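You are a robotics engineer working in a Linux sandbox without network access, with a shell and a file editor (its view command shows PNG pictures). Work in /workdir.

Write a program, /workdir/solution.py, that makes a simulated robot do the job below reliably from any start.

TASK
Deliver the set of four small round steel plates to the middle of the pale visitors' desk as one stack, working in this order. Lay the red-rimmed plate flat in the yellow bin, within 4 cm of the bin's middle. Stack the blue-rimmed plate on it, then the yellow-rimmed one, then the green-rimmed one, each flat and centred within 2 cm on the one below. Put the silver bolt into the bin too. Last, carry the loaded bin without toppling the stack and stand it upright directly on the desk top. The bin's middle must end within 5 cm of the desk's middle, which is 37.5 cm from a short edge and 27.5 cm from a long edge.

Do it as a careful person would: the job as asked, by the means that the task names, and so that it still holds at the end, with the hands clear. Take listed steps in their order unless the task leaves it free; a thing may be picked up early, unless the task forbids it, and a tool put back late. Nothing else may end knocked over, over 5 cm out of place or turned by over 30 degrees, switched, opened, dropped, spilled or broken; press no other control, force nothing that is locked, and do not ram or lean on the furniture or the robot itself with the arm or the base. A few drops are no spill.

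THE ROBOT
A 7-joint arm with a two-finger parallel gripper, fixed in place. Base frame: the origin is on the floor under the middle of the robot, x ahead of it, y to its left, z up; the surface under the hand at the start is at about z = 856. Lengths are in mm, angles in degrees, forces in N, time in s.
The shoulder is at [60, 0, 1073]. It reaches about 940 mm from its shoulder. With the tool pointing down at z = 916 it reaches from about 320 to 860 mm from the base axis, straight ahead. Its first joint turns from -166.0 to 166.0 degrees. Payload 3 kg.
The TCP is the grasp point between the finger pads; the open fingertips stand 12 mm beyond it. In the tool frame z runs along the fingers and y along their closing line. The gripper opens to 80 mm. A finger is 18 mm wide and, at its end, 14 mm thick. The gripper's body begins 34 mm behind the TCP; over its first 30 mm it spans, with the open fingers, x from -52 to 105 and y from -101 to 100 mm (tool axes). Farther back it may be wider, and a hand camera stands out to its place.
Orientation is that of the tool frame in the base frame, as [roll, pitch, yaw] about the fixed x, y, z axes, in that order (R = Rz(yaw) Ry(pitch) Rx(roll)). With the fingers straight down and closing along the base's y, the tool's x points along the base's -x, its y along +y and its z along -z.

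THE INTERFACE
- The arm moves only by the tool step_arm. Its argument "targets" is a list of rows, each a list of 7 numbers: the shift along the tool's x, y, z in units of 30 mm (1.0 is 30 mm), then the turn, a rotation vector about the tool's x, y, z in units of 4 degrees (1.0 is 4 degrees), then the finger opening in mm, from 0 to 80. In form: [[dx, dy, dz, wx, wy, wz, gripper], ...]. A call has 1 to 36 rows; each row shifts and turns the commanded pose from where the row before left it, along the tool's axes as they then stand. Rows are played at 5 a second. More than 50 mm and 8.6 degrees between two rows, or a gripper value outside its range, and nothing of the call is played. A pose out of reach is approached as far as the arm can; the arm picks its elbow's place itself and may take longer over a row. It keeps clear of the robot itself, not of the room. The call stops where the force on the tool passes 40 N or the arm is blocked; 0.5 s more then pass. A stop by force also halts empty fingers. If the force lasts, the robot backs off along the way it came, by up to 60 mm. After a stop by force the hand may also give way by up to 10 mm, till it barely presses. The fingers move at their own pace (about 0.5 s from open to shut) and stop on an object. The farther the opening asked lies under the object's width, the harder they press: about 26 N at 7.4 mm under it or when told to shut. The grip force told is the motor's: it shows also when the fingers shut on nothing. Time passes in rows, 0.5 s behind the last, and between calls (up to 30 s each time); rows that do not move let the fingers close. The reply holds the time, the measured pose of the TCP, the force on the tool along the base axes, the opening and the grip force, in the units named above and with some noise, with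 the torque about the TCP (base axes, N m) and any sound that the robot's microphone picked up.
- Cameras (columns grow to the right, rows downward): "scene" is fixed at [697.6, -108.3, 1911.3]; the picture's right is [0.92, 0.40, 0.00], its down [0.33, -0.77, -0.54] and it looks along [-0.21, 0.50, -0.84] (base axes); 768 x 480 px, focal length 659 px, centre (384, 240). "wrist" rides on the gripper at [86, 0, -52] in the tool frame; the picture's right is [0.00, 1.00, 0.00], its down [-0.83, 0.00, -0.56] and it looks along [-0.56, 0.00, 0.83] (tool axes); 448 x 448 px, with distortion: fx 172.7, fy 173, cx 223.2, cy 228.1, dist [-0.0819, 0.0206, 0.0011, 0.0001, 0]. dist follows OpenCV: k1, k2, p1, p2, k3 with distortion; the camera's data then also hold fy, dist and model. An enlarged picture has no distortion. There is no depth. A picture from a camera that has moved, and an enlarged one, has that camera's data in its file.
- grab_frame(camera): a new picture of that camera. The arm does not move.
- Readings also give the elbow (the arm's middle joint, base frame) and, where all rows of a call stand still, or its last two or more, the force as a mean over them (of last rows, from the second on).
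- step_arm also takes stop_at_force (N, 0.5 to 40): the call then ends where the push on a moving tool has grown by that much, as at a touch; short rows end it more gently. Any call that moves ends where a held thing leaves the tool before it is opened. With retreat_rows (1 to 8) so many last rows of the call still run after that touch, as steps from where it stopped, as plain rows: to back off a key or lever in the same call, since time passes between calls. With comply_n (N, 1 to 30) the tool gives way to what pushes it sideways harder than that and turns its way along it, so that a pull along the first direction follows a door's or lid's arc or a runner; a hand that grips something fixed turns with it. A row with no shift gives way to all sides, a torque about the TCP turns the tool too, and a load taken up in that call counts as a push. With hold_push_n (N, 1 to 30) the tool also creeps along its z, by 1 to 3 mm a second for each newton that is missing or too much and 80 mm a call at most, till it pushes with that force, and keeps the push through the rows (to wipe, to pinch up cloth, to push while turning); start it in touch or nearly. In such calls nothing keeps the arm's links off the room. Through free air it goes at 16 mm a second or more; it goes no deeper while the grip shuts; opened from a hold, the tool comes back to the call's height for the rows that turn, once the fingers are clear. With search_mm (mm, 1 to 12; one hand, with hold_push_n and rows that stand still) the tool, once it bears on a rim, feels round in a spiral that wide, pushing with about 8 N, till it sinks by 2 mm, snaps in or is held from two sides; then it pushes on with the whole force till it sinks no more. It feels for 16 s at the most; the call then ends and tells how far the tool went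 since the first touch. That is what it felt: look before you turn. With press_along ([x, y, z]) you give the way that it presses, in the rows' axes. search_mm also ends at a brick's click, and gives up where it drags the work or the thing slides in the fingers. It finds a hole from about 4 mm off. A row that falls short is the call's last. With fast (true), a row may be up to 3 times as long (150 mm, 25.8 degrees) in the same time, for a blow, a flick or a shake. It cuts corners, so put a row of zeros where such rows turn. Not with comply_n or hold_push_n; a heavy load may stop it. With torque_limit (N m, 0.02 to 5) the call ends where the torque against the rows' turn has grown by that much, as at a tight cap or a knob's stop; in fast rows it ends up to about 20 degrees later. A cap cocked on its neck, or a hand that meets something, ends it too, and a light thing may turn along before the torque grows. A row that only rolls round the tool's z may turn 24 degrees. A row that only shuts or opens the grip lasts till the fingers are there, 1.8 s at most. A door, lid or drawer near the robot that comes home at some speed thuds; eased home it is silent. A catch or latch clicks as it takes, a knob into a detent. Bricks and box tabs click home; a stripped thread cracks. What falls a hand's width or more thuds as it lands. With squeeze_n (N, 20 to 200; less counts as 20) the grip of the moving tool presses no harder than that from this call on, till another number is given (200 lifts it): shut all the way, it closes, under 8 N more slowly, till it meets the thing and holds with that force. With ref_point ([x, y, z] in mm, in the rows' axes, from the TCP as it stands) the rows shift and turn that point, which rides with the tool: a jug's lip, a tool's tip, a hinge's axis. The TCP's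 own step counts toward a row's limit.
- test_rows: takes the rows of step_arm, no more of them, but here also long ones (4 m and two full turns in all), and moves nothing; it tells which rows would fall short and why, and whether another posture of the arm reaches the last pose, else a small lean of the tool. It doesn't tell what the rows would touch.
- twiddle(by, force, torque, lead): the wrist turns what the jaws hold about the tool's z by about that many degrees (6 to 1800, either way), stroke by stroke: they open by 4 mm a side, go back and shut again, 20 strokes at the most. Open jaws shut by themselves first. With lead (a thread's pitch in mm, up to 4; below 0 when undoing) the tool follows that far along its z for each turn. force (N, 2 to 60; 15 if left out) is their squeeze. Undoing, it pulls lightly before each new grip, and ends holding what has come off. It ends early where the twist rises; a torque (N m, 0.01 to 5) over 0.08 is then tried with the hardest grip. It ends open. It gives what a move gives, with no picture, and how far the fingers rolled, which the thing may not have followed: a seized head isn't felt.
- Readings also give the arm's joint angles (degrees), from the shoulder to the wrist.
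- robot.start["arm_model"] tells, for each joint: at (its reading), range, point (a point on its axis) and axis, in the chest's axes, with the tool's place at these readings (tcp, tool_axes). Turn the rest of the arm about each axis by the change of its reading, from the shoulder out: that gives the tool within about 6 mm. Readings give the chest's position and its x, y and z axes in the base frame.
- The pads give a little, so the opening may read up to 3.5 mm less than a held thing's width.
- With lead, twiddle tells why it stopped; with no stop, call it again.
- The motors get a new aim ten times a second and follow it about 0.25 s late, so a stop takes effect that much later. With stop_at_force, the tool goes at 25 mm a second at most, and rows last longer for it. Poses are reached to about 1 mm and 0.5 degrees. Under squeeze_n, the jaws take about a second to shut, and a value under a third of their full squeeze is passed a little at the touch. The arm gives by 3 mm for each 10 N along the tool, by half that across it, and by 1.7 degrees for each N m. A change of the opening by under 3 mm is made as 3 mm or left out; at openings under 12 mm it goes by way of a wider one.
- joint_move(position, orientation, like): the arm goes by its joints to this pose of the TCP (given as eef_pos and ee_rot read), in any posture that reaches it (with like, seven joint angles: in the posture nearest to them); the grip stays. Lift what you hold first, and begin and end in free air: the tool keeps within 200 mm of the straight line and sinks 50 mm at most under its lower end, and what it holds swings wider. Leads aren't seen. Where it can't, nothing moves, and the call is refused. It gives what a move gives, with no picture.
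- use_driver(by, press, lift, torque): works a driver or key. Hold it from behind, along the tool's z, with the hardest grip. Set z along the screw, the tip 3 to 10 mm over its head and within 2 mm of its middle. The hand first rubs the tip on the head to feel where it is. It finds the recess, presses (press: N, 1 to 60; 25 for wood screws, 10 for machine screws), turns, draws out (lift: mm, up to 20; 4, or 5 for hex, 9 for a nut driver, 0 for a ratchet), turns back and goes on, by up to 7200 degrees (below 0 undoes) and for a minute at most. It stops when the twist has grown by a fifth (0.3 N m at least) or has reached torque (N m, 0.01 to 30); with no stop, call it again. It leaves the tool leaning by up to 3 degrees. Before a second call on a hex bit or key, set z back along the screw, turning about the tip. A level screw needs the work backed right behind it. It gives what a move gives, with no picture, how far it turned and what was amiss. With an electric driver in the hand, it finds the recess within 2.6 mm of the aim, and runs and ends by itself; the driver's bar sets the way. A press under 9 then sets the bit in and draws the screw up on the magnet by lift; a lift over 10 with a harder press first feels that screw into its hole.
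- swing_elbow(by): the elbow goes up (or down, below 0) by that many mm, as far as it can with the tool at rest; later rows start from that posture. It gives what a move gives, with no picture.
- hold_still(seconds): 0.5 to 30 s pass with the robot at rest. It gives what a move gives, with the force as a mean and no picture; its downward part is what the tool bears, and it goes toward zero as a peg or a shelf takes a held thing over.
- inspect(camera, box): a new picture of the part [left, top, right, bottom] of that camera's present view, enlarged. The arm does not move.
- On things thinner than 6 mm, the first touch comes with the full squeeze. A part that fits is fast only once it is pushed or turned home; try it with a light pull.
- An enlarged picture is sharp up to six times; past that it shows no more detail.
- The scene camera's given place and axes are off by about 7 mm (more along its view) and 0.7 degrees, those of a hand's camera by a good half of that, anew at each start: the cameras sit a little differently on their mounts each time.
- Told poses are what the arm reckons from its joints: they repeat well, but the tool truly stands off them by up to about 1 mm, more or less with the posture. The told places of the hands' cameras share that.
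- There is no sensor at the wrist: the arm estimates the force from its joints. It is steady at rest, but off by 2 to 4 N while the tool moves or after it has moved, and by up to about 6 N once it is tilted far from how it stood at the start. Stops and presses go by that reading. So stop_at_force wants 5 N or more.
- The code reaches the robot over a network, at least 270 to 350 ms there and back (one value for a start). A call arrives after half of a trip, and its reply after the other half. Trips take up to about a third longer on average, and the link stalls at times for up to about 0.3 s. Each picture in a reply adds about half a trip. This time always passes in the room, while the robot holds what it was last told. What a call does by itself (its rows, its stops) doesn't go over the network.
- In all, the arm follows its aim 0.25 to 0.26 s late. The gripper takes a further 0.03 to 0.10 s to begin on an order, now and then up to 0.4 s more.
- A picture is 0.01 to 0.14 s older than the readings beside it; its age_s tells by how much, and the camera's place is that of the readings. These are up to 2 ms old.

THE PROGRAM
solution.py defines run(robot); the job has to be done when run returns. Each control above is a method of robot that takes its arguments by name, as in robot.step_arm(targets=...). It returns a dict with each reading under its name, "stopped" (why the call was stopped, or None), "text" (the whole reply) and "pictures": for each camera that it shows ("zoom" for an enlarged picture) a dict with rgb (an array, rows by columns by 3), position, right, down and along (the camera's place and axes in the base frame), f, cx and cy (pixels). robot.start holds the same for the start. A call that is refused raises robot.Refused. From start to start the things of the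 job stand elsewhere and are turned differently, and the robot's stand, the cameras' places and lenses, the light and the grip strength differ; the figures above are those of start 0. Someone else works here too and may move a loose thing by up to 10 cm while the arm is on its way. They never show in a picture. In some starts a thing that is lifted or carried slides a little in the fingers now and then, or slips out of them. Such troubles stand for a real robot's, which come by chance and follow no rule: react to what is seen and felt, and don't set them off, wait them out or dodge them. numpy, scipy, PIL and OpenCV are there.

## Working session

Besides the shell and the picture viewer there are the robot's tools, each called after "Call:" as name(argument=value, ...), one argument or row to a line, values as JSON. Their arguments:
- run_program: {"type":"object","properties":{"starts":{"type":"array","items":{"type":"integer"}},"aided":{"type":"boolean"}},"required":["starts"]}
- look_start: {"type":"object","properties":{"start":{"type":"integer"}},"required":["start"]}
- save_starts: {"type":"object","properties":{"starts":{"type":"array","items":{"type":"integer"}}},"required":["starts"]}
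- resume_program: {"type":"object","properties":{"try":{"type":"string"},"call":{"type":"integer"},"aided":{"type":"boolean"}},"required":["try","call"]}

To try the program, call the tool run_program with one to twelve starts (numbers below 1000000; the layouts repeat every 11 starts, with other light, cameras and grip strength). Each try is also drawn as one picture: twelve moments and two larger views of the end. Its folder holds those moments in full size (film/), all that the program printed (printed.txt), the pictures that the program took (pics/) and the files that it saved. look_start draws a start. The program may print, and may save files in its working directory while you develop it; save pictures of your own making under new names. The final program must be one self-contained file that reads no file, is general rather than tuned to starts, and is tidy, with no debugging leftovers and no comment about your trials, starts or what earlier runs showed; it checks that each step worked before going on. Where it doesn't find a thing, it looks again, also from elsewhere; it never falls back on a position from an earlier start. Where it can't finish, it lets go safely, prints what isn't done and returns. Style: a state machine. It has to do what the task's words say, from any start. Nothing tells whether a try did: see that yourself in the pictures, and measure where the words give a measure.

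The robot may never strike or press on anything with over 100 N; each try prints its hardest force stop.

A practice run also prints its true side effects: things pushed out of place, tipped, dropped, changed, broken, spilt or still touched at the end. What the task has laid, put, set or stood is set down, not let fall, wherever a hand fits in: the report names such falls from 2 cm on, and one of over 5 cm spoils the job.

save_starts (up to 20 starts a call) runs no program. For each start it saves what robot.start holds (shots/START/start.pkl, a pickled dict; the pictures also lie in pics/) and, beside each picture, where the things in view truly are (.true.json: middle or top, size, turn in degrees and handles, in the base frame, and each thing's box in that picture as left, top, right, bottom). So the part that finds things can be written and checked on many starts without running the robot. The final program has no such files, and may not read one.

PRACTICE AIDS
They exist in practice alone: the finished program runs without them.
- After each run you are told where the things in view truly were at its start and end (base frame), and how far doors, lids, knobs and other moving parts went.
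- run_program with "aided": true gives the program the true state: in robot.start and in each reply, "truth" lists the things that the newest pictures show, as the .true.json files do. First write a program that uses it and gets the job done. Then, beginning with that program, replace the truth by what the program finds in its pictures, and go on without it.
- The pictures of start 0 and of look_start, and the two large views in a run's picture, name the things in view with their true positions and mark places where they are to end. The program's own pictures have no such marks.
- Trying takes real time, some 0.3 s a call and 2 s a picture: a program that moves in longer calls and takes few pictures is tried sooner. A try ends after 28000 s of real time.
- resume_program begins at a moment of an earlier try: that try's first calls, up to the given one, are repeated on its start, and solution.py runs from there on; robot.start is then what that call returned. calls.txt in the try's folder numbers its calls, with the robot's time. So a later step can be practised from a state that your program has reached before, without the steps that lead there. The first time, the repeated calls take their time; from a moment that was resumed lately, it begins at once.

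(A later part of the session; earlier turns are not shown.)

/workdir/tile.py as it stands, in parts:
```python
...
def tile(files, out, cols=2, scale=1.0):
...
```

```bash
cd /workdir && for s in 0 1 2; do echo "== $s"; grep -n -B3 -A0 -E "^LOST|MOVED" runs/008_start$s/printed.txt | grep -v "MOVED disc . .*448" | cut -c1-210; grep -E "LOST now" runs/008_start$s/printed.txt | cut -c1-130; grep -E "chose" runs/008_start$s/printed.txt | tr '\n' ';'; echo; done
```

```text
== 0
10-24.4 [349 530 876 300   0   0] err [-0.3  0.  -0.3] F [1.0, 0.0, 1.7] 60.2 0.0 j7 -53.6 
11-   grip 39.4 25.8  rel [ 0. -0. 14.] tilt 0
12-30.7 [419 496 908 265   0   0] err [0. 0. 0.] F [0.8, 1.9, 0.6] 0.0 19.4 j7 -29.4 stopped in row 7: the held thing left the tool; the commanded pose is now the measured one rel [-12.  29.  46.] tilt 0
13:LOST
--
47-107.9 [413 246 876 130   0   0] err [0.6 0.  0.1] F [0.2, 1.3, 1.6] 60.2 0.0 j7 85.3 
48-   grip 39.0 26.1  rel [ 0. -0. 14.] tilt 0
49-114.1 [498 283 928 132   0   0] err [0. 0. 0.] F [0.1, -0.9, 0.7] 0.0 0.1 j7 82.5 stopped in row 8: the held thing left the tool; the commanded pose is now the measured one rel [ 12. -36.  59.] tilt 18
50:LOST
  LOST now {'name': 'stop disc', 'centre': [391.0, 510.0, 862.0], 'size': [54.0, 54.0, 12.0], 'yaw': -173.0, 'tilt': 0, 'foot_top_
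  LOST now {'name': 'stop disc', 'centre': [463.0, 269.0, 869.0], 'size': [54.0, 54.0, 12.0], 'yaw': -3.0, 'tilt': 18, 'foot_top_z
  chose [349. 530. 876. 300.   0.   0.] room 14.8;  chose [391. 510. 876. 160.   0.   0.] room 15.6;  chose [515. 582. 876. 140.   0.   0.] room 36.2;  chose [413. 246. 876. 130.   0.   0.] room 19.0;
== 1
6-14.1 [ 564  515 1116  356   25    0] err [ 0.3 -0.2 -0.4] F [1.8, 0.0, 0.9] 80.1 0.0 j7 -113.4 
7-20.9 [ 292  520 1046  150    0    0] err [-0.2 -0.2 -1.3] F [0.5, 0.1, 1.8] 80.1 0.1 j7 96.6 
8-23.5 [292 520 936 150   0   0] err [0.5 0.3 1.2] F [0.3, 0.5, 1.2] 60.0 0.0 j7 96.4 
9:  MOVED potted plant [241.0, 603.0, 933.0] [250.0, 613.0, 934.0] -44.0 tcp [292. 520. 890. 150.   0.   0.]
--
33-80.6 [ 615  288 1056  225    0    0] err [-0.7  0.4 -0.7] F [1.3, -0.6, 0.7] 80.1 0.1 j7 -16.6 
34-84.1 [ 370  226 1046  130    0    0] err [-0.2  0.2  0.9] F [1.4, 1.4, 2.6] 80.1 0.0 j7 81.8 
35-86.6 [370 226 936 130   0   0] err [-0.5  0.2  0.1] F [1.7, 0.2, 1.8] 60.0 0.0 j7 82.3 
36:  MOVED disc 2 [370.0, 226.0, 862.0] [414.0, 161.0, 862.0] tcp [370. 226. 890. 130.   0.   0.]
37-88.5 [370 226 890 130   0   0] err [ 0.7  0.1 -0.6] F [0.5, -0.8, 1.7] 60.0 0.0 j7 83.4 
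38:  MOVED disc 2 [414.0, 161.0, 862.0] [422.0, 149.0, 862.0] tcp [370. 226. 876. 130.   0.   0.]
--
91-   grip 3.1 41.9  rel [-18. -72.  18.] tilt 0
92-210.4 [604 380 948 225   0   0] err [ 0.5  0.3 -0.7] F [2.4, 1.7, -3.4] 2.9 42.3 j7 0.2 mean force: [2.17, 1.3, -3.21] rel [-17. -71.  23.] tilt 4
93-  room 60.0
  chose [292. 520. 876. 150.   0.   0.] room -13.3;  chose [553. 415. 876. 130.   0.   0.] room 5.6;  chose [370. 226. 876. 130.   0.   0.] room 54.0;  chose [453.  97. 876. 130.   0.   0.] room 27.5;  chose [693. 614. 873. 409.  32.   0.] room 28.2;  chose [526. 539. 870. 228.   0.   0.] room 47.5;
== 2
36-88.2 [436 175 876 130   0   0] err [-0.2 -0.5 -0.3] F [0.4, -0.3, 1.0] 59.5 0.1 j7 74.9 
37-   grip 38.5 25.0  rel [-1. -0. 14.] tilt 0
38-94.0 [495 200 918 131   0   0] err [0. 0. 0.] F [0.0, 0.9, -0.1] 0.0 20.0 j7 73.1 stopped in row 6: the held thing left the tool; the commanded pose is now the measured one rel [ 13. -40.  56.] tilt 0
39:LOST
--
47-106.8 [456 184 876 130   0   0] err [-0.1 -0.6  0.3] F [0.6, 1.3, 0.7] 60.0 0.0 j7 74.0 
48-   grip 38.2 24.9  rel [-1. -0. 14.] tilt 0
49-112.5 [500 202 922 131   0   0] err [0. 0. 0.] F [0.3, 0.6, 0.4] 0.0 19.6 j7 73.3 stopped in row 5: the held thing left the tool; the commanded pose is now the measured one rel [ 14. -37.  61.] tilt 0
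50:LOST
--
71-156.0 [402 262 876 130   0   0] err [ 0.   0.3 -0.3] F [0.9, 0.8, 1.2] 59.5 0.1 j7 89.4 
72-   grip 38.1 24.3  rel [-0. -0. 14.] tilt 0
73-162.1 [487 268 930 132   0   0] err [0. 0. 0.] F [0.5, 0.5, 0.5] 0.0 19.7 j7 81.9 stopped in row 7: the held thing left the tool; the commanded pose is now the measured one rel [ 15. -20.  68.] tilt 0
74:LOST
--
121-   grip 3.1 25.3  rel [-19. -72.  17.] tilt 0
122-264.0 [659 324 948 225   0   0] err [0.6 0.1 0.4] F [0.5, 0.7, -5.7] 3.0 24.8 j7 -6.8 mean force: [-0.1, 0.71, -5.66] rel [-18. -70.  22.] tilt 4
123-  room 17.754467433713273
  LOST now {'name': 'stop disc', 'centre': [456.0, 184.0, 862.0], 'size': [54.0, 54.0, 12.0], 'yaw': -37.0, 'tilt': 0, 'foot_top_z
  LOST now {'name': 'stop disc', 'centre': [463.0, 188.0, 862.0], 'size': [54.0, 54.0, 12.0], 'yaw': -31.0, 'tilt': 0, 'foot_top_z
  LOST now {'name': 'stop disc', 'centre': [462.0, 266.0, 862.0], 'size': [54.0, 54.0, 12.0], 'yaw': 13.0, 'tilt': 0, 'foot_top_z'
  chose [584. 437. 876. 130.   0.   0.] room 36.5;  chose [501. 321. 876. 130.   0.   0.] room 42.0;  chose [436. 175. 876. 130.   0.   0.] room 52.1;  chose [456. 184. 876. 130.   0.   0.] room 48.8;  chose [463. 188. 876. 130.   0.   0.] room 43.6;  chose [402. 262. 876. 130.   0.   0.] room 54.0;  chose [462. 266. 876. 130.   0.   0.] room 54.0;  chose [656. 532. 872. 286. -15.   0.] room 26.8;  chose [529. 539. 870. 285.   0.   0.] room 47.5;
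```

```bash
cd /workdir; ls; cat aided.py; cat geo.py; cat tile.py
```

```text
aided.py
exp_head.py
geo.py
pics
runs
shots
solution.py
start0
tile.py
import itertools, pickle
import numpy as np
from scipy.spatial.transform import Rotation

def unit(deg): return np.array([np.cos(np.radians(deg)), np.sin(np.radians(deg))])
def bearing(v): return np.degrees(np.arctan2(v[1], v[0]))
def wrap(a, period=360.0): return (a + period / 2) % period - period / 2
def pose(xy, z, yaw, pitch=0.0, roll=0.0): return np.array([xy[0], xy[1], z, yaw, pitch, roll], float)
def axes(q):
    return (Rotation.from_euler('xyz', [180, 0, q[3]], degrees=True) * Rotation.from_euler('YX', q[4:6], degrees=True)).as_matrix()
SHOULDER = np.array([60., 0, 1073])
def wrist_of(q):
    z = axes(q)[:, 2]; top = q[:3] - 207 * z; out = top - SHOULDER; out -= z * (out @ z)
    return top - 88 * out / np.linalg.norm(out)
def twist_of(q): return bearing(q[:2] - SHOULDER[:2]) + 180 - q[3]
def reachable(q): return np.linalg.norm(wrist_of(q) - SHOULDER) < 706 and -192 < twist_of(q) < 100

def hand(gap):
    h = gap / 2
    b = [(-22, 22, -102, 102, -60, -34), (-31, 31, -104, 106, -125, -60), (-52, -29, -15, 15, -83, -46), (84, 108, -15, 15, -80, -48),
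         (74, 111, -15, 15, -84, -58), (28, 84, -7, 7, -100, -67), (-46, 46, -90, 46, -270, -110)]
    for x, y0, y1, z0, z1 in ((9.5, h, h + 14, -6, 12), (10, h + 4, h + 20, -14, -6), (11, h + 8, h + 26, -34, -14)):
        b += [(-x, x, y0, y1, z0, z1), (-x, x, -y1, -y0, z0, z1)]
    return np.array(b, float).reshape(-1, 3, 2)
def block(x0, x1, y0, y1, z0, z1, s=5.):
    g = np.stack(np.meshgrid(*[np.linspace(a, b, int(np.ceil((b - a) / s)) + 1) for a, b in ((x0, x1), (y0, y1), (z0, z1))], indexing='ij'), -1)
    m = np.ones(g.shape[:3], bool); m[1:-1, 1:-1, 1:-1] = False
    return g[m]
def drum(r, z0, z1, s=5.):
    return np.array([[*(rr * unit(a)), z] for z in np.linspace(z0, z1, int(np.ceil((z1 - z0) / s)) + 1) for rr in ((r,) if z < z1 else np.arange(r, 0, -s)) for a in np.arange(0, 360, np.degrees(s / rr))])
def placed(pts, p, yaw=0.): return pts @ Rotation.from_euler('z', yaw, degrees=True).as_matrix().T + p
BIN = np.vstack([block(-100, 100, 71, 75, 0, 70), block(-100, 100, -75, -71, 0, 70), block(96, 100, -75, 75, 0, 70), block(84, 96, -71, 71, 55, 63),
                 block(-100, -96, -75, 75, 0, 39), block(-100, -96, 58, 75, 39, 70), block(-100, -96, -75, -58, 39, 70)])
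PLATE = np.vstack([drum(27, 0, 5), drum(20, 5, 12)])
def box_gap(boxes, local):
    d = np.maximum(boxes[:, None, :, 0] - local, local - boxes[:, None, :, 1])
    return (np.linalg.norm(np.maximum(d, 0), axis=2) + np.minimum(d.max(2), 0)).min()
CORNERS = np.array(list(itertools.product((0, 1), repeat=3)))

class Lost(Exception): pass

class Job:
    def __init__(s, robot):
        s.robot = robot; s.r = robot.start; s.q = pose(s.r['eef_pos'], s.r['eef_pos'][2], 180); s.log = []; s.T = {}; s.discs = None; s.g = 80
        s.note(robot.start); s.z = 856.; s.log.append(('start', robot.start)); s.scale = None
    def note(s, r):
        if 'truth' not in r: return
        d = [t for t in r['truth'] if t['name'] == 'stop disc']
        if len(d) == 4:
            old = s.discs; s.discs = d
        elif d and s.discs:
            old = list(s.discs)
            idx = min(itertools.combinations(range(4), len(d)), key=lambda c: sum(min(np.linalg.norm(np.subtract(s.discs[i]['centre'], t['centre'])), 150) for i, t in zip(c, d)))
            for i, t in zip(idx, d): s.discs[i] = t
        else: old = None
        for k in range(4 if old else 0):
            if np.linalg.norm(np.subtract(old[k]['centre'], s.discs[k]['centre'])[:2]) > 6 and k != getattr(s, 'cur', None): print('  MOVED disc', k, old[k]['centre'], s.discs[k]['centre'], 'tcp', s.q.round())
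        for t in r['truth']:
            n = t['name']
            if n != 'stop disc':
                if n in s.T and 'centre' in t and np.linalg.norm(np.subtract(t['centre'], s.T[n]['centre'])[:2]) > 4 and n != getattr(s, 'cur', None) and getattr(s, 'cur', None) != 'worn end mill bin': print('  MOVED', n, s.T[n]['centre'], t['centre'], t.get('yaw'), 'tcp', s.q.round())
                s.T[n] = t
    def look(s, tag, zoom=None):
        r = s.robot.grab_frame(camera='wrist'); s.note(r); r['read'] = {k: s.r[k] for k in ('eef_pos', 'ee_rot', 'finger_gap', 'time')}; r['discs'] = list(s.discs or []); r['T'] = dict(s.T); s.log.append((tag, r))
        if zoom is not None:
            c = r['pictures']['wrist']; d = zoom - c['position']; uu = c['cx'] + c['f'] * (d @ c['right']) / (d @ c['along']); vv = c['cy'] + c['f'] * (d @ c['down']) / (d @ c['along'])
            h = int(np.clip(c['f'] * 70 / (d @ c['along']), 38, 120)); uu, vv = np.clip([uu, vv], h, 448 - h).astype(int).tolist()
            z = s.robot.inspect(camera='wrist', box=[uu - h, vv - h, uu + h, vv + h]); z['read'] = r['read']; z['discs'] = r['discs']; z['T'] = r['T']; s.log.append((tag + '_zoom', z))
    def go(s, path, g=None, step=45., turn=8., still=0, **kw):
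        g = s.g = s.g if g is None else g
        path = np.atleast_2d(path); last = s.q; way = []
        for q in path:
            n = int(max(1, np.ceil(np.linalg.norm(q[:3] - last[:3]) / step), np.ceil(np.abs(q[3:] - last[3:]).sum() / turn)))
            way += [last + (q - last) * (i + 1) / n for i in range(n)]; last = q
        p, R = np.array(s.r['eef_pos']), Rotation.from_euler('xyz', s.r['ee_rot'], degrees=True).as_matrix(); rows = []
        for q in way:
            A = axes(q); rows.append([*(R.T @ (q[:3] - p) / 30), *(Rotation.from_matrix(R.T @ A).as_rotvec(degrees=True) / 4), g]); p, R = q[:3], A
        rows += [[0] * 6 + [g]] * still
        for k in range(0, len(rows), 36):
            s.r = s.robot.step_arm(targets=[[float(v) for v in x] for x in rows[k:k + 36]], **kw)
            if s.r['stopped']: break
        s.q = way[-1].copy()
        if s.r['stopped']:
            A = Rotation.from_euler('xyz', s.r['ee_rot'], degrees=True).as_matrix()
            s.q = min(way, key=lambda q: np.linalg.norm(q[:3] - s.r['eef_pos']) + 100 * np.abs(axes(q) - A).sum()).copy(); s.q[:3] = s.r['eef_pos']
        s.note(s.r)
        extra = [l for l in s.r['text'].split('\n') if not l.startswith(('time', 'eef', 'ee_', 'force', 'torque', 'finger', 'grasp', 'joint', 'elbow', 'chest'))]
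        print(s.r['time'], s.q.round().astype(int), 'err', (s.r['eef_pos'] - s.q[:3]).round(1), 'F', s.r['force'], s.r['finger_gap'], s.r['grasp_force'], 'j7', s.r['joint angles'][6], *extra, s.held())
        if s.r['stopped'] and 'left the tool' in s.r['stopped']: raise Lost
        return s.r
    def held(s):
        c = getattr(s, 'cur', None)
        if c is None: return ''
        t = s.discs[c] if isinstance(c, int) else s.T[c]
        return 'rel %s tilt %s' % ((axes(s.q).T @ (np.array(t['centre']) - s.r['eef_pos'])).round(), t['tilt'])
    def grip(s, g, n=1):
        s.g = g; s.r = s.robot.step_arm(targets=[[0.] * 6 + [g]] * n); s.note(s.r); print('   grip', s.r['finger_gap'], s.r['grasp_force'], s.r['stopped'] or '', s.held())
    def bin(s):
        t = s.T['worn end mill bin']; return np.array(t['centre']) - [0, 0, 35], t['yaw'] + 90.
    def cloud(s, skip=()):
        c = [placed(BIN, *s.bin())] if 'bin' not in skip else []
        if s.scale is None: s.scale = placed(block(-128, 92, -85, 85, -18, 0, 8), *s.bin())
        c.append(s.scale)
        c += [placed(PLATE, np.array(t['centre']) - [0, 0, 6]) for k, t in enumerate(s.discs) if k not in skip]
        for n, t in s.T.items():
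            if n in ('potted plant', 'bowl of dried flowers'): c.append(placed(drum(t['size'][0] / 2 + 8, 0, t['size'][2] + 5, 8), [*t['centre'][:2], 856]))
            if n == 'leaflet box' or (n == 'bolt' and n not in skip):
                h = np.array(t['size']) / 2; c.append(placed(block(-h[0], h[0], -h[1], h[1], -h[2], h[2], 6), t['centre'], t['yaw']))
        return np.vstack(c)
    def room(s, q, boxes, cloud):
        R = axes(q); near = cloud[(np.abs(cloud[:, :2] - q[:2]).max(1) < 260) & (cloud[:, 2] > q[2] - 75)]
        best = 60.
        if len(near): best = min(best, box_gap(boxes, (near - q[:3]) @ R), np.linalg.norm(near - wrist_of(q), axis=1).min() - 70)
        pts = np.take_along_axis(boxes[:7, None], CORNERS[None, :, :, None], 3).reshape(-1, 3) @ R.T + q[:3]
        return min(best, pts[:, 2].min() - s.z, 325 - ((pts[:, :2] - s.C) @ s.b).max())
    def route(s, goal, boxes, cloud, lowest, margin=12):
        n = int(max(np.linalg.norm(goal[:2] - s.q[:2]) / 15, np.abs(goal[3:] - s.q[3:]).sum() / 6)) + 2
        way = np.linspace(s.q, goal, n)
        for q in way:
            q[2] = lowest
            while q[2] < s.z + 230 and s.room(q, boxes, cloud) < margin: q[2] += 6
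        z = way[:, 2]; z = np.max([z, np.r_[z[1:], z[-1]], np.r_[z[0], z[:-1]]], 0)
        z = np.max(z[None] - 12 * np.abs(np.arange(n)[:, None] - np.arange(n)), 1); way[:, 2] = z
        return way
    def reach(s, q):
        q = q.copy()
        while np.linalg.norm(wrist_of(q) - SHOULDER) > 700: q[:2] -= 5 * unit(bearing(q[:2] - SHOULDER[:2]))
        return q
    def travel(s, goal, g):
        top = max(s.z + 200, goal[2])
        a = s.q.copy(); a[2] = max(a[2], s.z + 200); b = goal.copy(); b[2] = top
        s.go([s.reach(a)], step=30); s.go([s.reach(b), goal], g)
    def survey(s):
        t = s.T['visitor counter']; s.C = np.array(t['top'][:2]); s.a = unit(t['yaw'] + 180); s.b = unit(t['yaw'] + 90); w = t['yaw'] + 270
        for k, (da, db, z, yaw, pitch) in enumerate([(0, -110, 340, 0, 0), (110, -70, 320, -60, 0), (0, 70, 260, 150, -25), (-130, 0, 300, 90, -10)][i] for i in (1, 0, 3, 2)):
            q = s.reach(pose(s.C + da * s.a + db * s.b, s.z + z, w + yaw, -pitch)); s.go(q, 80); s.look('survey%d' % k)
    def choose(s, cands, gap, cloud, want=14):
        best = None
        for cost, q in sorted(cands, key=lambda c: c[0]):
            if best and cost - want > best[0]: break
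            up = q.copy(); up[2] += 60
            if not (reachable(q) and reachable(up)): continue
            c = s.room(q, hand(gap), cloud); v = cost - min(c, want) + (100 if c < 4 else 0)
            if best is None or v < best[0]: best = (v, q, c)
        print('  chose', best[1].round(), 'room', round(best[2], 1)); return best[1]
    def plate(s, k):
        s.cur = None
        for _ in range(4):
            P = np.array(s.discs[k]['centre'])
            q = s.choose([(abs(y - 135) / 30, pose(P, P[2] + 14, y)) for y in range(90, 440, 10)], 60, s.cloud([k]))
            up = s.reach(q + [0, 0, 170, 0, 0, 0]); s.travel(up, 80); s.look('hover%d' % k, P)
            if np.linalg.norm(P - s.discs[k]['centre']) > 3: continue
            s.go(q + [0, 0, 60, 0, 0, 0], 60); s.look('near%d' % k)
            if np.linalg.norm(P - s.discs[k]['centre']) <= 3: break
        s.go(q + [0, 0, 14, 0, 0, 0], step=25); s.go(q, step=7); s.cur = k; s.grip(0); s.look('grip%d' % k)
        B, yaw = s.bin(); T = B[:2] - 23 * unit(yaw) + 16 * unit(yaw + 90) if k == 0 else np.array(s.discs[k - 1]['centre'][:2])
        top = B[2] + 4 if k == 0 else s.discs[k - 1]['centre'][2] + 6
        goal = pose(T, top + 20.5, yaw + 90)
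        boxes = np.vstack([hand(38), np.array([[[-27, 27], [-27, 27], [8, 20.]]])])
        s.go(s.route(goal, boxes, s.cloud([k]), s.z + 40), step=25)
        s.look('held%d' % k)
        s.go(goal + [0, 0, 6, 0, 0, 0], step=15); s.go(goal, step=2); s.grip(48); s.cur = None
        s.go(goal + [0, 0, 70 - 6 * k, 0, 0, 0], step=20); s.look('placed%d' % k, np.array([*T, top]))
        s.go(pose(B[:2] - 75 * unit(yaw), s.z + 190, yaw + 180), 80); s.look('front%d' % k, np.array([*T, top]))
    def bolt(s):
        for _ in range(3):
            s.cur = None
            for _ in range(4):
                t = s.T['bolt']; P = np.array(t['centre'])
                cands = [(abs(m) / 3 + abs(p) / 3 + 15 * bool(p) + abs(y + m - 315) / 100, pose(P[:2] + (12 * np.sin(np.radians(p)) - 6 * np.sign(p)) * -unit(y + m), s.z + 1.5 + 12 * np.cos(np.radians(p)) + 9.5 * abs(np.sin(np.radians(p))), y + m, p))
                         for y in t['yaw'] + 180 * np.arange(-1, 5) for m in (0, -15, 15, -30, 30, -42, 42) for p in (0, 15, 25, 32, 38, -15, -25)]
                q = s.choose(cands, 50, s.cloud(['bolt']))
                up = s.reach(q + [0, 0, 170, 0, 0, 0]); s.travel(up, 80); s.look('hoverbolt', P)
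                if np.linalg.norm(P - s.T['bolt']['centre']) > 3: continue
                s.go(q + [0, 0, 60, 0, 0, 0], 50); s.look('nearbolt', P)
                if np.linalg.norm(P - s.T['bolt']['centre']) <= 3: break
            s.go(q + [0, 0, 14, 0, 0, 0], step=25); s.go(q, step=7); s.cur = 'bolt'; s.grip(0); s.look('gripbolt')
            boxes = np.vstack([hand(16), np.array([[[-30, 30], [-10, 10], [-4, 13.]]])])
            if q[4] == 0: break
            goal = q.copy(); goal[:2] = s.C + 50 * s.b + 40 * s.a
            s.go(s.route(goal, boxes, s.cloud(['bolt']), q[2] + 20), step=25); s.go(goal + [0, 0, 6, 0, 0, 0], step=15); s.go(goal, step=2); s.grip(30); s.cur = None; s.go(goal + [0, 0, 60, 0, 0, 0]); s.look('fetched')
        B, yaw = s.bin(); cloud = s.cloud(['bolt']); cloud = cloud[cloud[:, 2] > B[2] + 3]
        def at(v, u, y): return pose(B[:2] + v * unit(yaw) - u * unit(yaw + 90), B[2] + 4 + 17, yaw + 270 + y)
        opts = [(min(s.room(at(*o), boxes, cloud), min(s.room(at(*o) + [0, 0, dz, 0, 0, 0], boxes, cloud) for dz in (20, 35))), o) for o in itertools.product(range(-64, -44, 4), range(22, 42, 4), (-20, -10, 0, 10, 20))]
        c, o = max(opts); print('  bolt place', c, o); goal = at(*o)
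        s.go(s.route(goal, boxes, cloud, s.z + 35), step=25); s.look('heldbolt')
        s.go(goal + [0, 0, 6, 0, 0, 0], step=15); s.go(goal, step=2); s.grip(16); s.cur = None
        s.go(goal + [0, 0, 100, 0, 0, 0], step=20); s.look('placedbolt')
    def carry(s):
        s.cur = None
        B, yaw = s.bin()
        s.travel(pose(B[:2] - 75 * unit(yaw), s.z + 190, yaw + 180), 80); s.look('loaded', B + [0, 0, 20])
        B, yaw = s.bin(); G = B[:2] - 18 * unit(yaw) + 73 * unit(yaw + 90)
        q = pose(G, B[2] + 52, yaw + 180); print('  room', s.room(q, hand(20), s.cloud(['bin'])))
        s.go(q + [0, 0, 70, 0, 0, 0], 20); s.look('wall'); s.go(q + [0, 0, 30, 0, 0, 0], step=20); s.go(q, step=10); s.cur = 'worn end mill bin'; s.grip(0, 3)
        s.go(q + [0, 0, 22, 0, 0, 0], step=3, still=3); s.look('lifted')
        y2 = bearing(s.b) + 5; G2 = s.C - 18 * unit(y2) + 73 * unit(y2 + 90); q2 = pose(G2, q[2] + 22, y2 + 180); print('  room', s.room(q2 - [0, 0, 40, 0, 0, 0], hand(20), s.cloud(['bin', 0, 1, 2, 3, 'bolt'])))
        s.go(q2, step=10, turn=1.5); s.look('carried')
        q2[2] = s.z + 52; s.go(q2, step=3, still=3); s.grip(20); s.cur = None; s.go(q2 + [0, 0, 100, 0, 0, 0], step=15)
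        s.go(pose(s.C - 75 * unit(y2), s.z + 190, y2 + 180), 80); s.look('end', np.array([*s.C, 880]))

def run(robot):
    j = Job(robot)
    try:
        j.survey()
        for step in [lambda k=k: j.plate(k) for k in range(4)] + [j.bolt, j.carry]:
            for _ in range(3):
                try:
                    step(); break
                except Lost:
                    print('LOST'); j.look('lost'); j.robot.hold_still(seconds=1); j.go(j.q + [0, 0, 60, 0, 0, 0], 80); j.look('lost2')
                    t = j.discs[j.cur] if isinstance(j.cur, int) else j.T[j.cur]; print('  LOST now', t, j.discs)
                    if t['tilt'] > 8 or (j.cur != 'worn end mill bin' and t['centre'][2] > 870): return
    finally:
        pickle.dump(j.log, open('log.pkl', 'wb'))
import numpy as np, cv2, pickle, json
from scipy.spatial.transform import Rotation as Ro
def proj(c,P):
    P=np.atleast_2d(P)-np.array(c['position'])
    z=P@np.array(c['along']); x=P@np.array(c['right'])/z; y=P@np.array(c['down'])/z
    if 'dist' in c:
        k1,k2,p1,p2,k3=c['dist']; r2=x*x+y*y; g=1+k1*r2+k2*r2*r2+k3*r2**3
        x,y=x*g+2*p1*x*y+p2*(r2+2*x*x), y*g+p1*(r2+2*y*y)+2*p2*x*y
    return np.c_[c['cx']+c['f']*x, c['cy']+c.get('fy',c['f'])*y]
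def ray(c,uv):
    uv=np.atleast_2d(uv).astype(float)
    if 'dist' in c:
        K=np.array([[c['f'],0,c['cx']],[0,c['fy'],c['cy']],[0,0,1]])
        n=cv2.undistortPointsIter(uv[:,None],K,np.array(c['dist'],float),None,None,(3,50,1e-8))[:,0]
    else: n=(uv-[c['cx'],c['cy']])/c['f']
    return n[:,:1]*np.array(c['right'])+n[:,1:]*np.array(c['down'])+np.array(c['along'])
def onz(c,uv,z):
    d=ray(c,uv); p=np.array(c['position']); return p+d*((z-p[2])/d[:,2:])
import sys, cv2, numpy as np
def tile(files, out, cols=2, scale=1.0):
    ims=[cv2.imread(f) if isinstance(f,str) else f for f in files]
    h=max(i.shape[0] for i in ims); w=max(i.shape[1] for i in ims)
    rows=(len(ims)+cols-1)//cols
    m=np.zeros((rows*h,cols*w,3),np.uint8)
    for k,i in enumerate(ims):
        m[k//cols*h:k//cols*h+i.shape[0],k%cols*w:k%cols*w+i.shape[1]]=i
    if scale!=1: m=cv2.resize(m,None,fx=scale,fy=scale,interpolation=cv2.INTER_AREA if scale<1 else cv2.INTER_CUBIC)
    cv2.imwrite(out,m)
if __name__=='__main__':
    tile(sys.argv[4:],sys.argv[1],int(sys.argv[2]),float(sys.argv[3]))
```

```bash
cd /workdir; ls runs runs/008_start0 runs/008_start0/pics | head -80; cat shots/0/pics/*scene*.true.json | head -150; ls shots/0/pics
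```

```text
runs:
002_start0
003_start0
004_start0
005_start0
006_start8
007_start0
008_start0
008_start1
008_start2

runs/008_start0:
calls.txt
film
film.png
log.pkl
pics
printed.txt
solution.py

runs/008_start0/pics:
000_scene.json
000_scene.png
000_wrist.json
000_wrist.png
002_wrist.json
002_wrist.png
005_wrist.json
005_wrist.png
007_wrist.json
007_wrist.png
010_wrist.json
010_wrist.png
013_wrist.json
013_wrist.png
015_zoom.json
015_zoom.png
017_wrist.json
017_wrist.png
022_wrist.json
022_wrist.png
025_wrist.json
025_wrist.png
028_wrist.json
028_wrist.png
032_wrist.json
032_wrist.png
033_zoom.json
033_zoom.png
036_wrist.json
036_wrist.png
040_wrist.json
040_wrist.png
044_wrist.json
044_wrist.png
050_wrist.json
050_wrist.png
051_zoom.json
051_zoom.png
053_wrist.json
053_wrist.png
054_zoom.json
054_zoom.png
058_wrist.json
058_wrist.png
059_zoom.json
059_zoom.png
062_wrist.json
062_wrist.png
067_wrist.json
067_wrist.png
070_wrist.json
070_wrist.png
076_wrist.json
076_wrist.png
077_zoom.json
077_zoom.png
079_wrist.json
079_wrist.png
080_zoom.json
{"time_s": 0.0, "things": [{"name": "stop disc", "centre": [349.0, 530.0, 862.0], "size": [54.0, 54.0, 12.0], "yaw": -151.0, "tilt": 0, "foot_top_z": [856.0, 868.0], "box": [337, 205, 365, 230]}, {"name": "mill bin", "top": [709.0, 371.0, 879.0], "size": [136.0, 186.0], "yaw": -45.0}, {"name": "stop disc", "centre": [515.0, 582.0, 862.0], "size": [54.0, 54.0, 12.0], "yaw": -4.0, "tilt": 0, "foot_top_z": [856.0, 868.0], "box": [427, 213, 456, 238]}, {"name": "stop disc", "centre": [413.0, 246.0, 862.0], "size": [54.0, 54.0, 12.0], "yaw": -5.0, "tilt": 0, "foot_top_z": [856.0, 868.0], "box": [298, 342, 330, 372]}, {"name": "stop disc", "centre": [496.0, 282.0, 862.0], "size": [54.0, 54.0, 12.0], "yaw": 147.0, "tilt": 0, "foot_top_z":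 [856.0, 868.0], "box": [351, 341, 383, 372]}, {"name": "bolt", "centre": [431.0, 438.0, 865.0], "size": [58.0, 20.0, 17.0], "yaw": 142.0, "tilt": 0, "foot_top_z": [856.0, 873.0], "box": [360, 256, 382, 284]}, {"name": "worn end mill bin", "centre": [709.0, 371.0, 910.0], "size": [150.0, 200.0, 70.0], "yaw": -45.0, "tilt": 1, "foot_top_z": [874.0, 946.0], "handles": [[640.0, 302.0, 911.0]], "box": [436, 280, 590, 413]}, {"name": "visitor counter", "top": [537.0, 519.0, 856.0], "size": [700.0, 500.0], "yaw": -64.0, "box": [288, 103, 640, 480]}, {"name": "potted plant", "centre": [282.0, 633.0, 933.0], "size": [96.0, 91.0, 155.0], "yaw": -45.0, "tilt": 0, "foot_top_z": [856.0, 1011.0], "box": [316, 112, 363, 178]}, {"name": "bowl of dried flowers", "centre": [325.0, 771.0, 911.0], "size": [84.0, 80.0, 110.0], "yaw": -45.0, "tilt": 0, "foot_top_z": [856.0, 966.0], "box": [369, 91, 412, 137]}]}000_scene.json
000_scene.png
000_scene.true.json
000_wrist.json
000_wrist.png
000_wrist.true.json
```

View /workdir/start0/pics/000_scene.png

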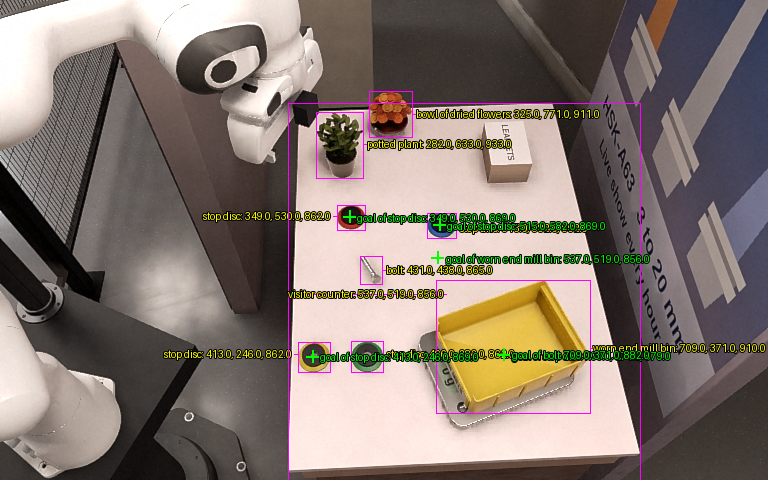

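```bash
cd /workdir; cat > show.py <<'E'
import pickle,sys,cv2,numpy as np
from tile import tile
def load(run): return pickle.load(open(f'runs/{run}/log.pkl','rb'))
if __name__=='__main__':
    ims=[]
    for run in sys.argv[1].split(','):
        for tag,r in load(run):
            if any(tag==p or (p.endswith('*') and tag.startswith(p[:-1])) for p in sys.argv[2].split(',')):
                for k,c in r['pictures'].items():
                    im=np.ascontiguousarray(c['rgb'][...,::-1]); cv2.putText(im,tag,(4,14),0,.5,(255,0,255),1); ims.append(im)
    tile(ims,'/tmp/t.png',int(sys.argv[3]),float(sys.argv[4]))
E
python3 show.py 008_start0,008_start1,008_start2 'survey*' 4 1
```

```text
(no output)
```

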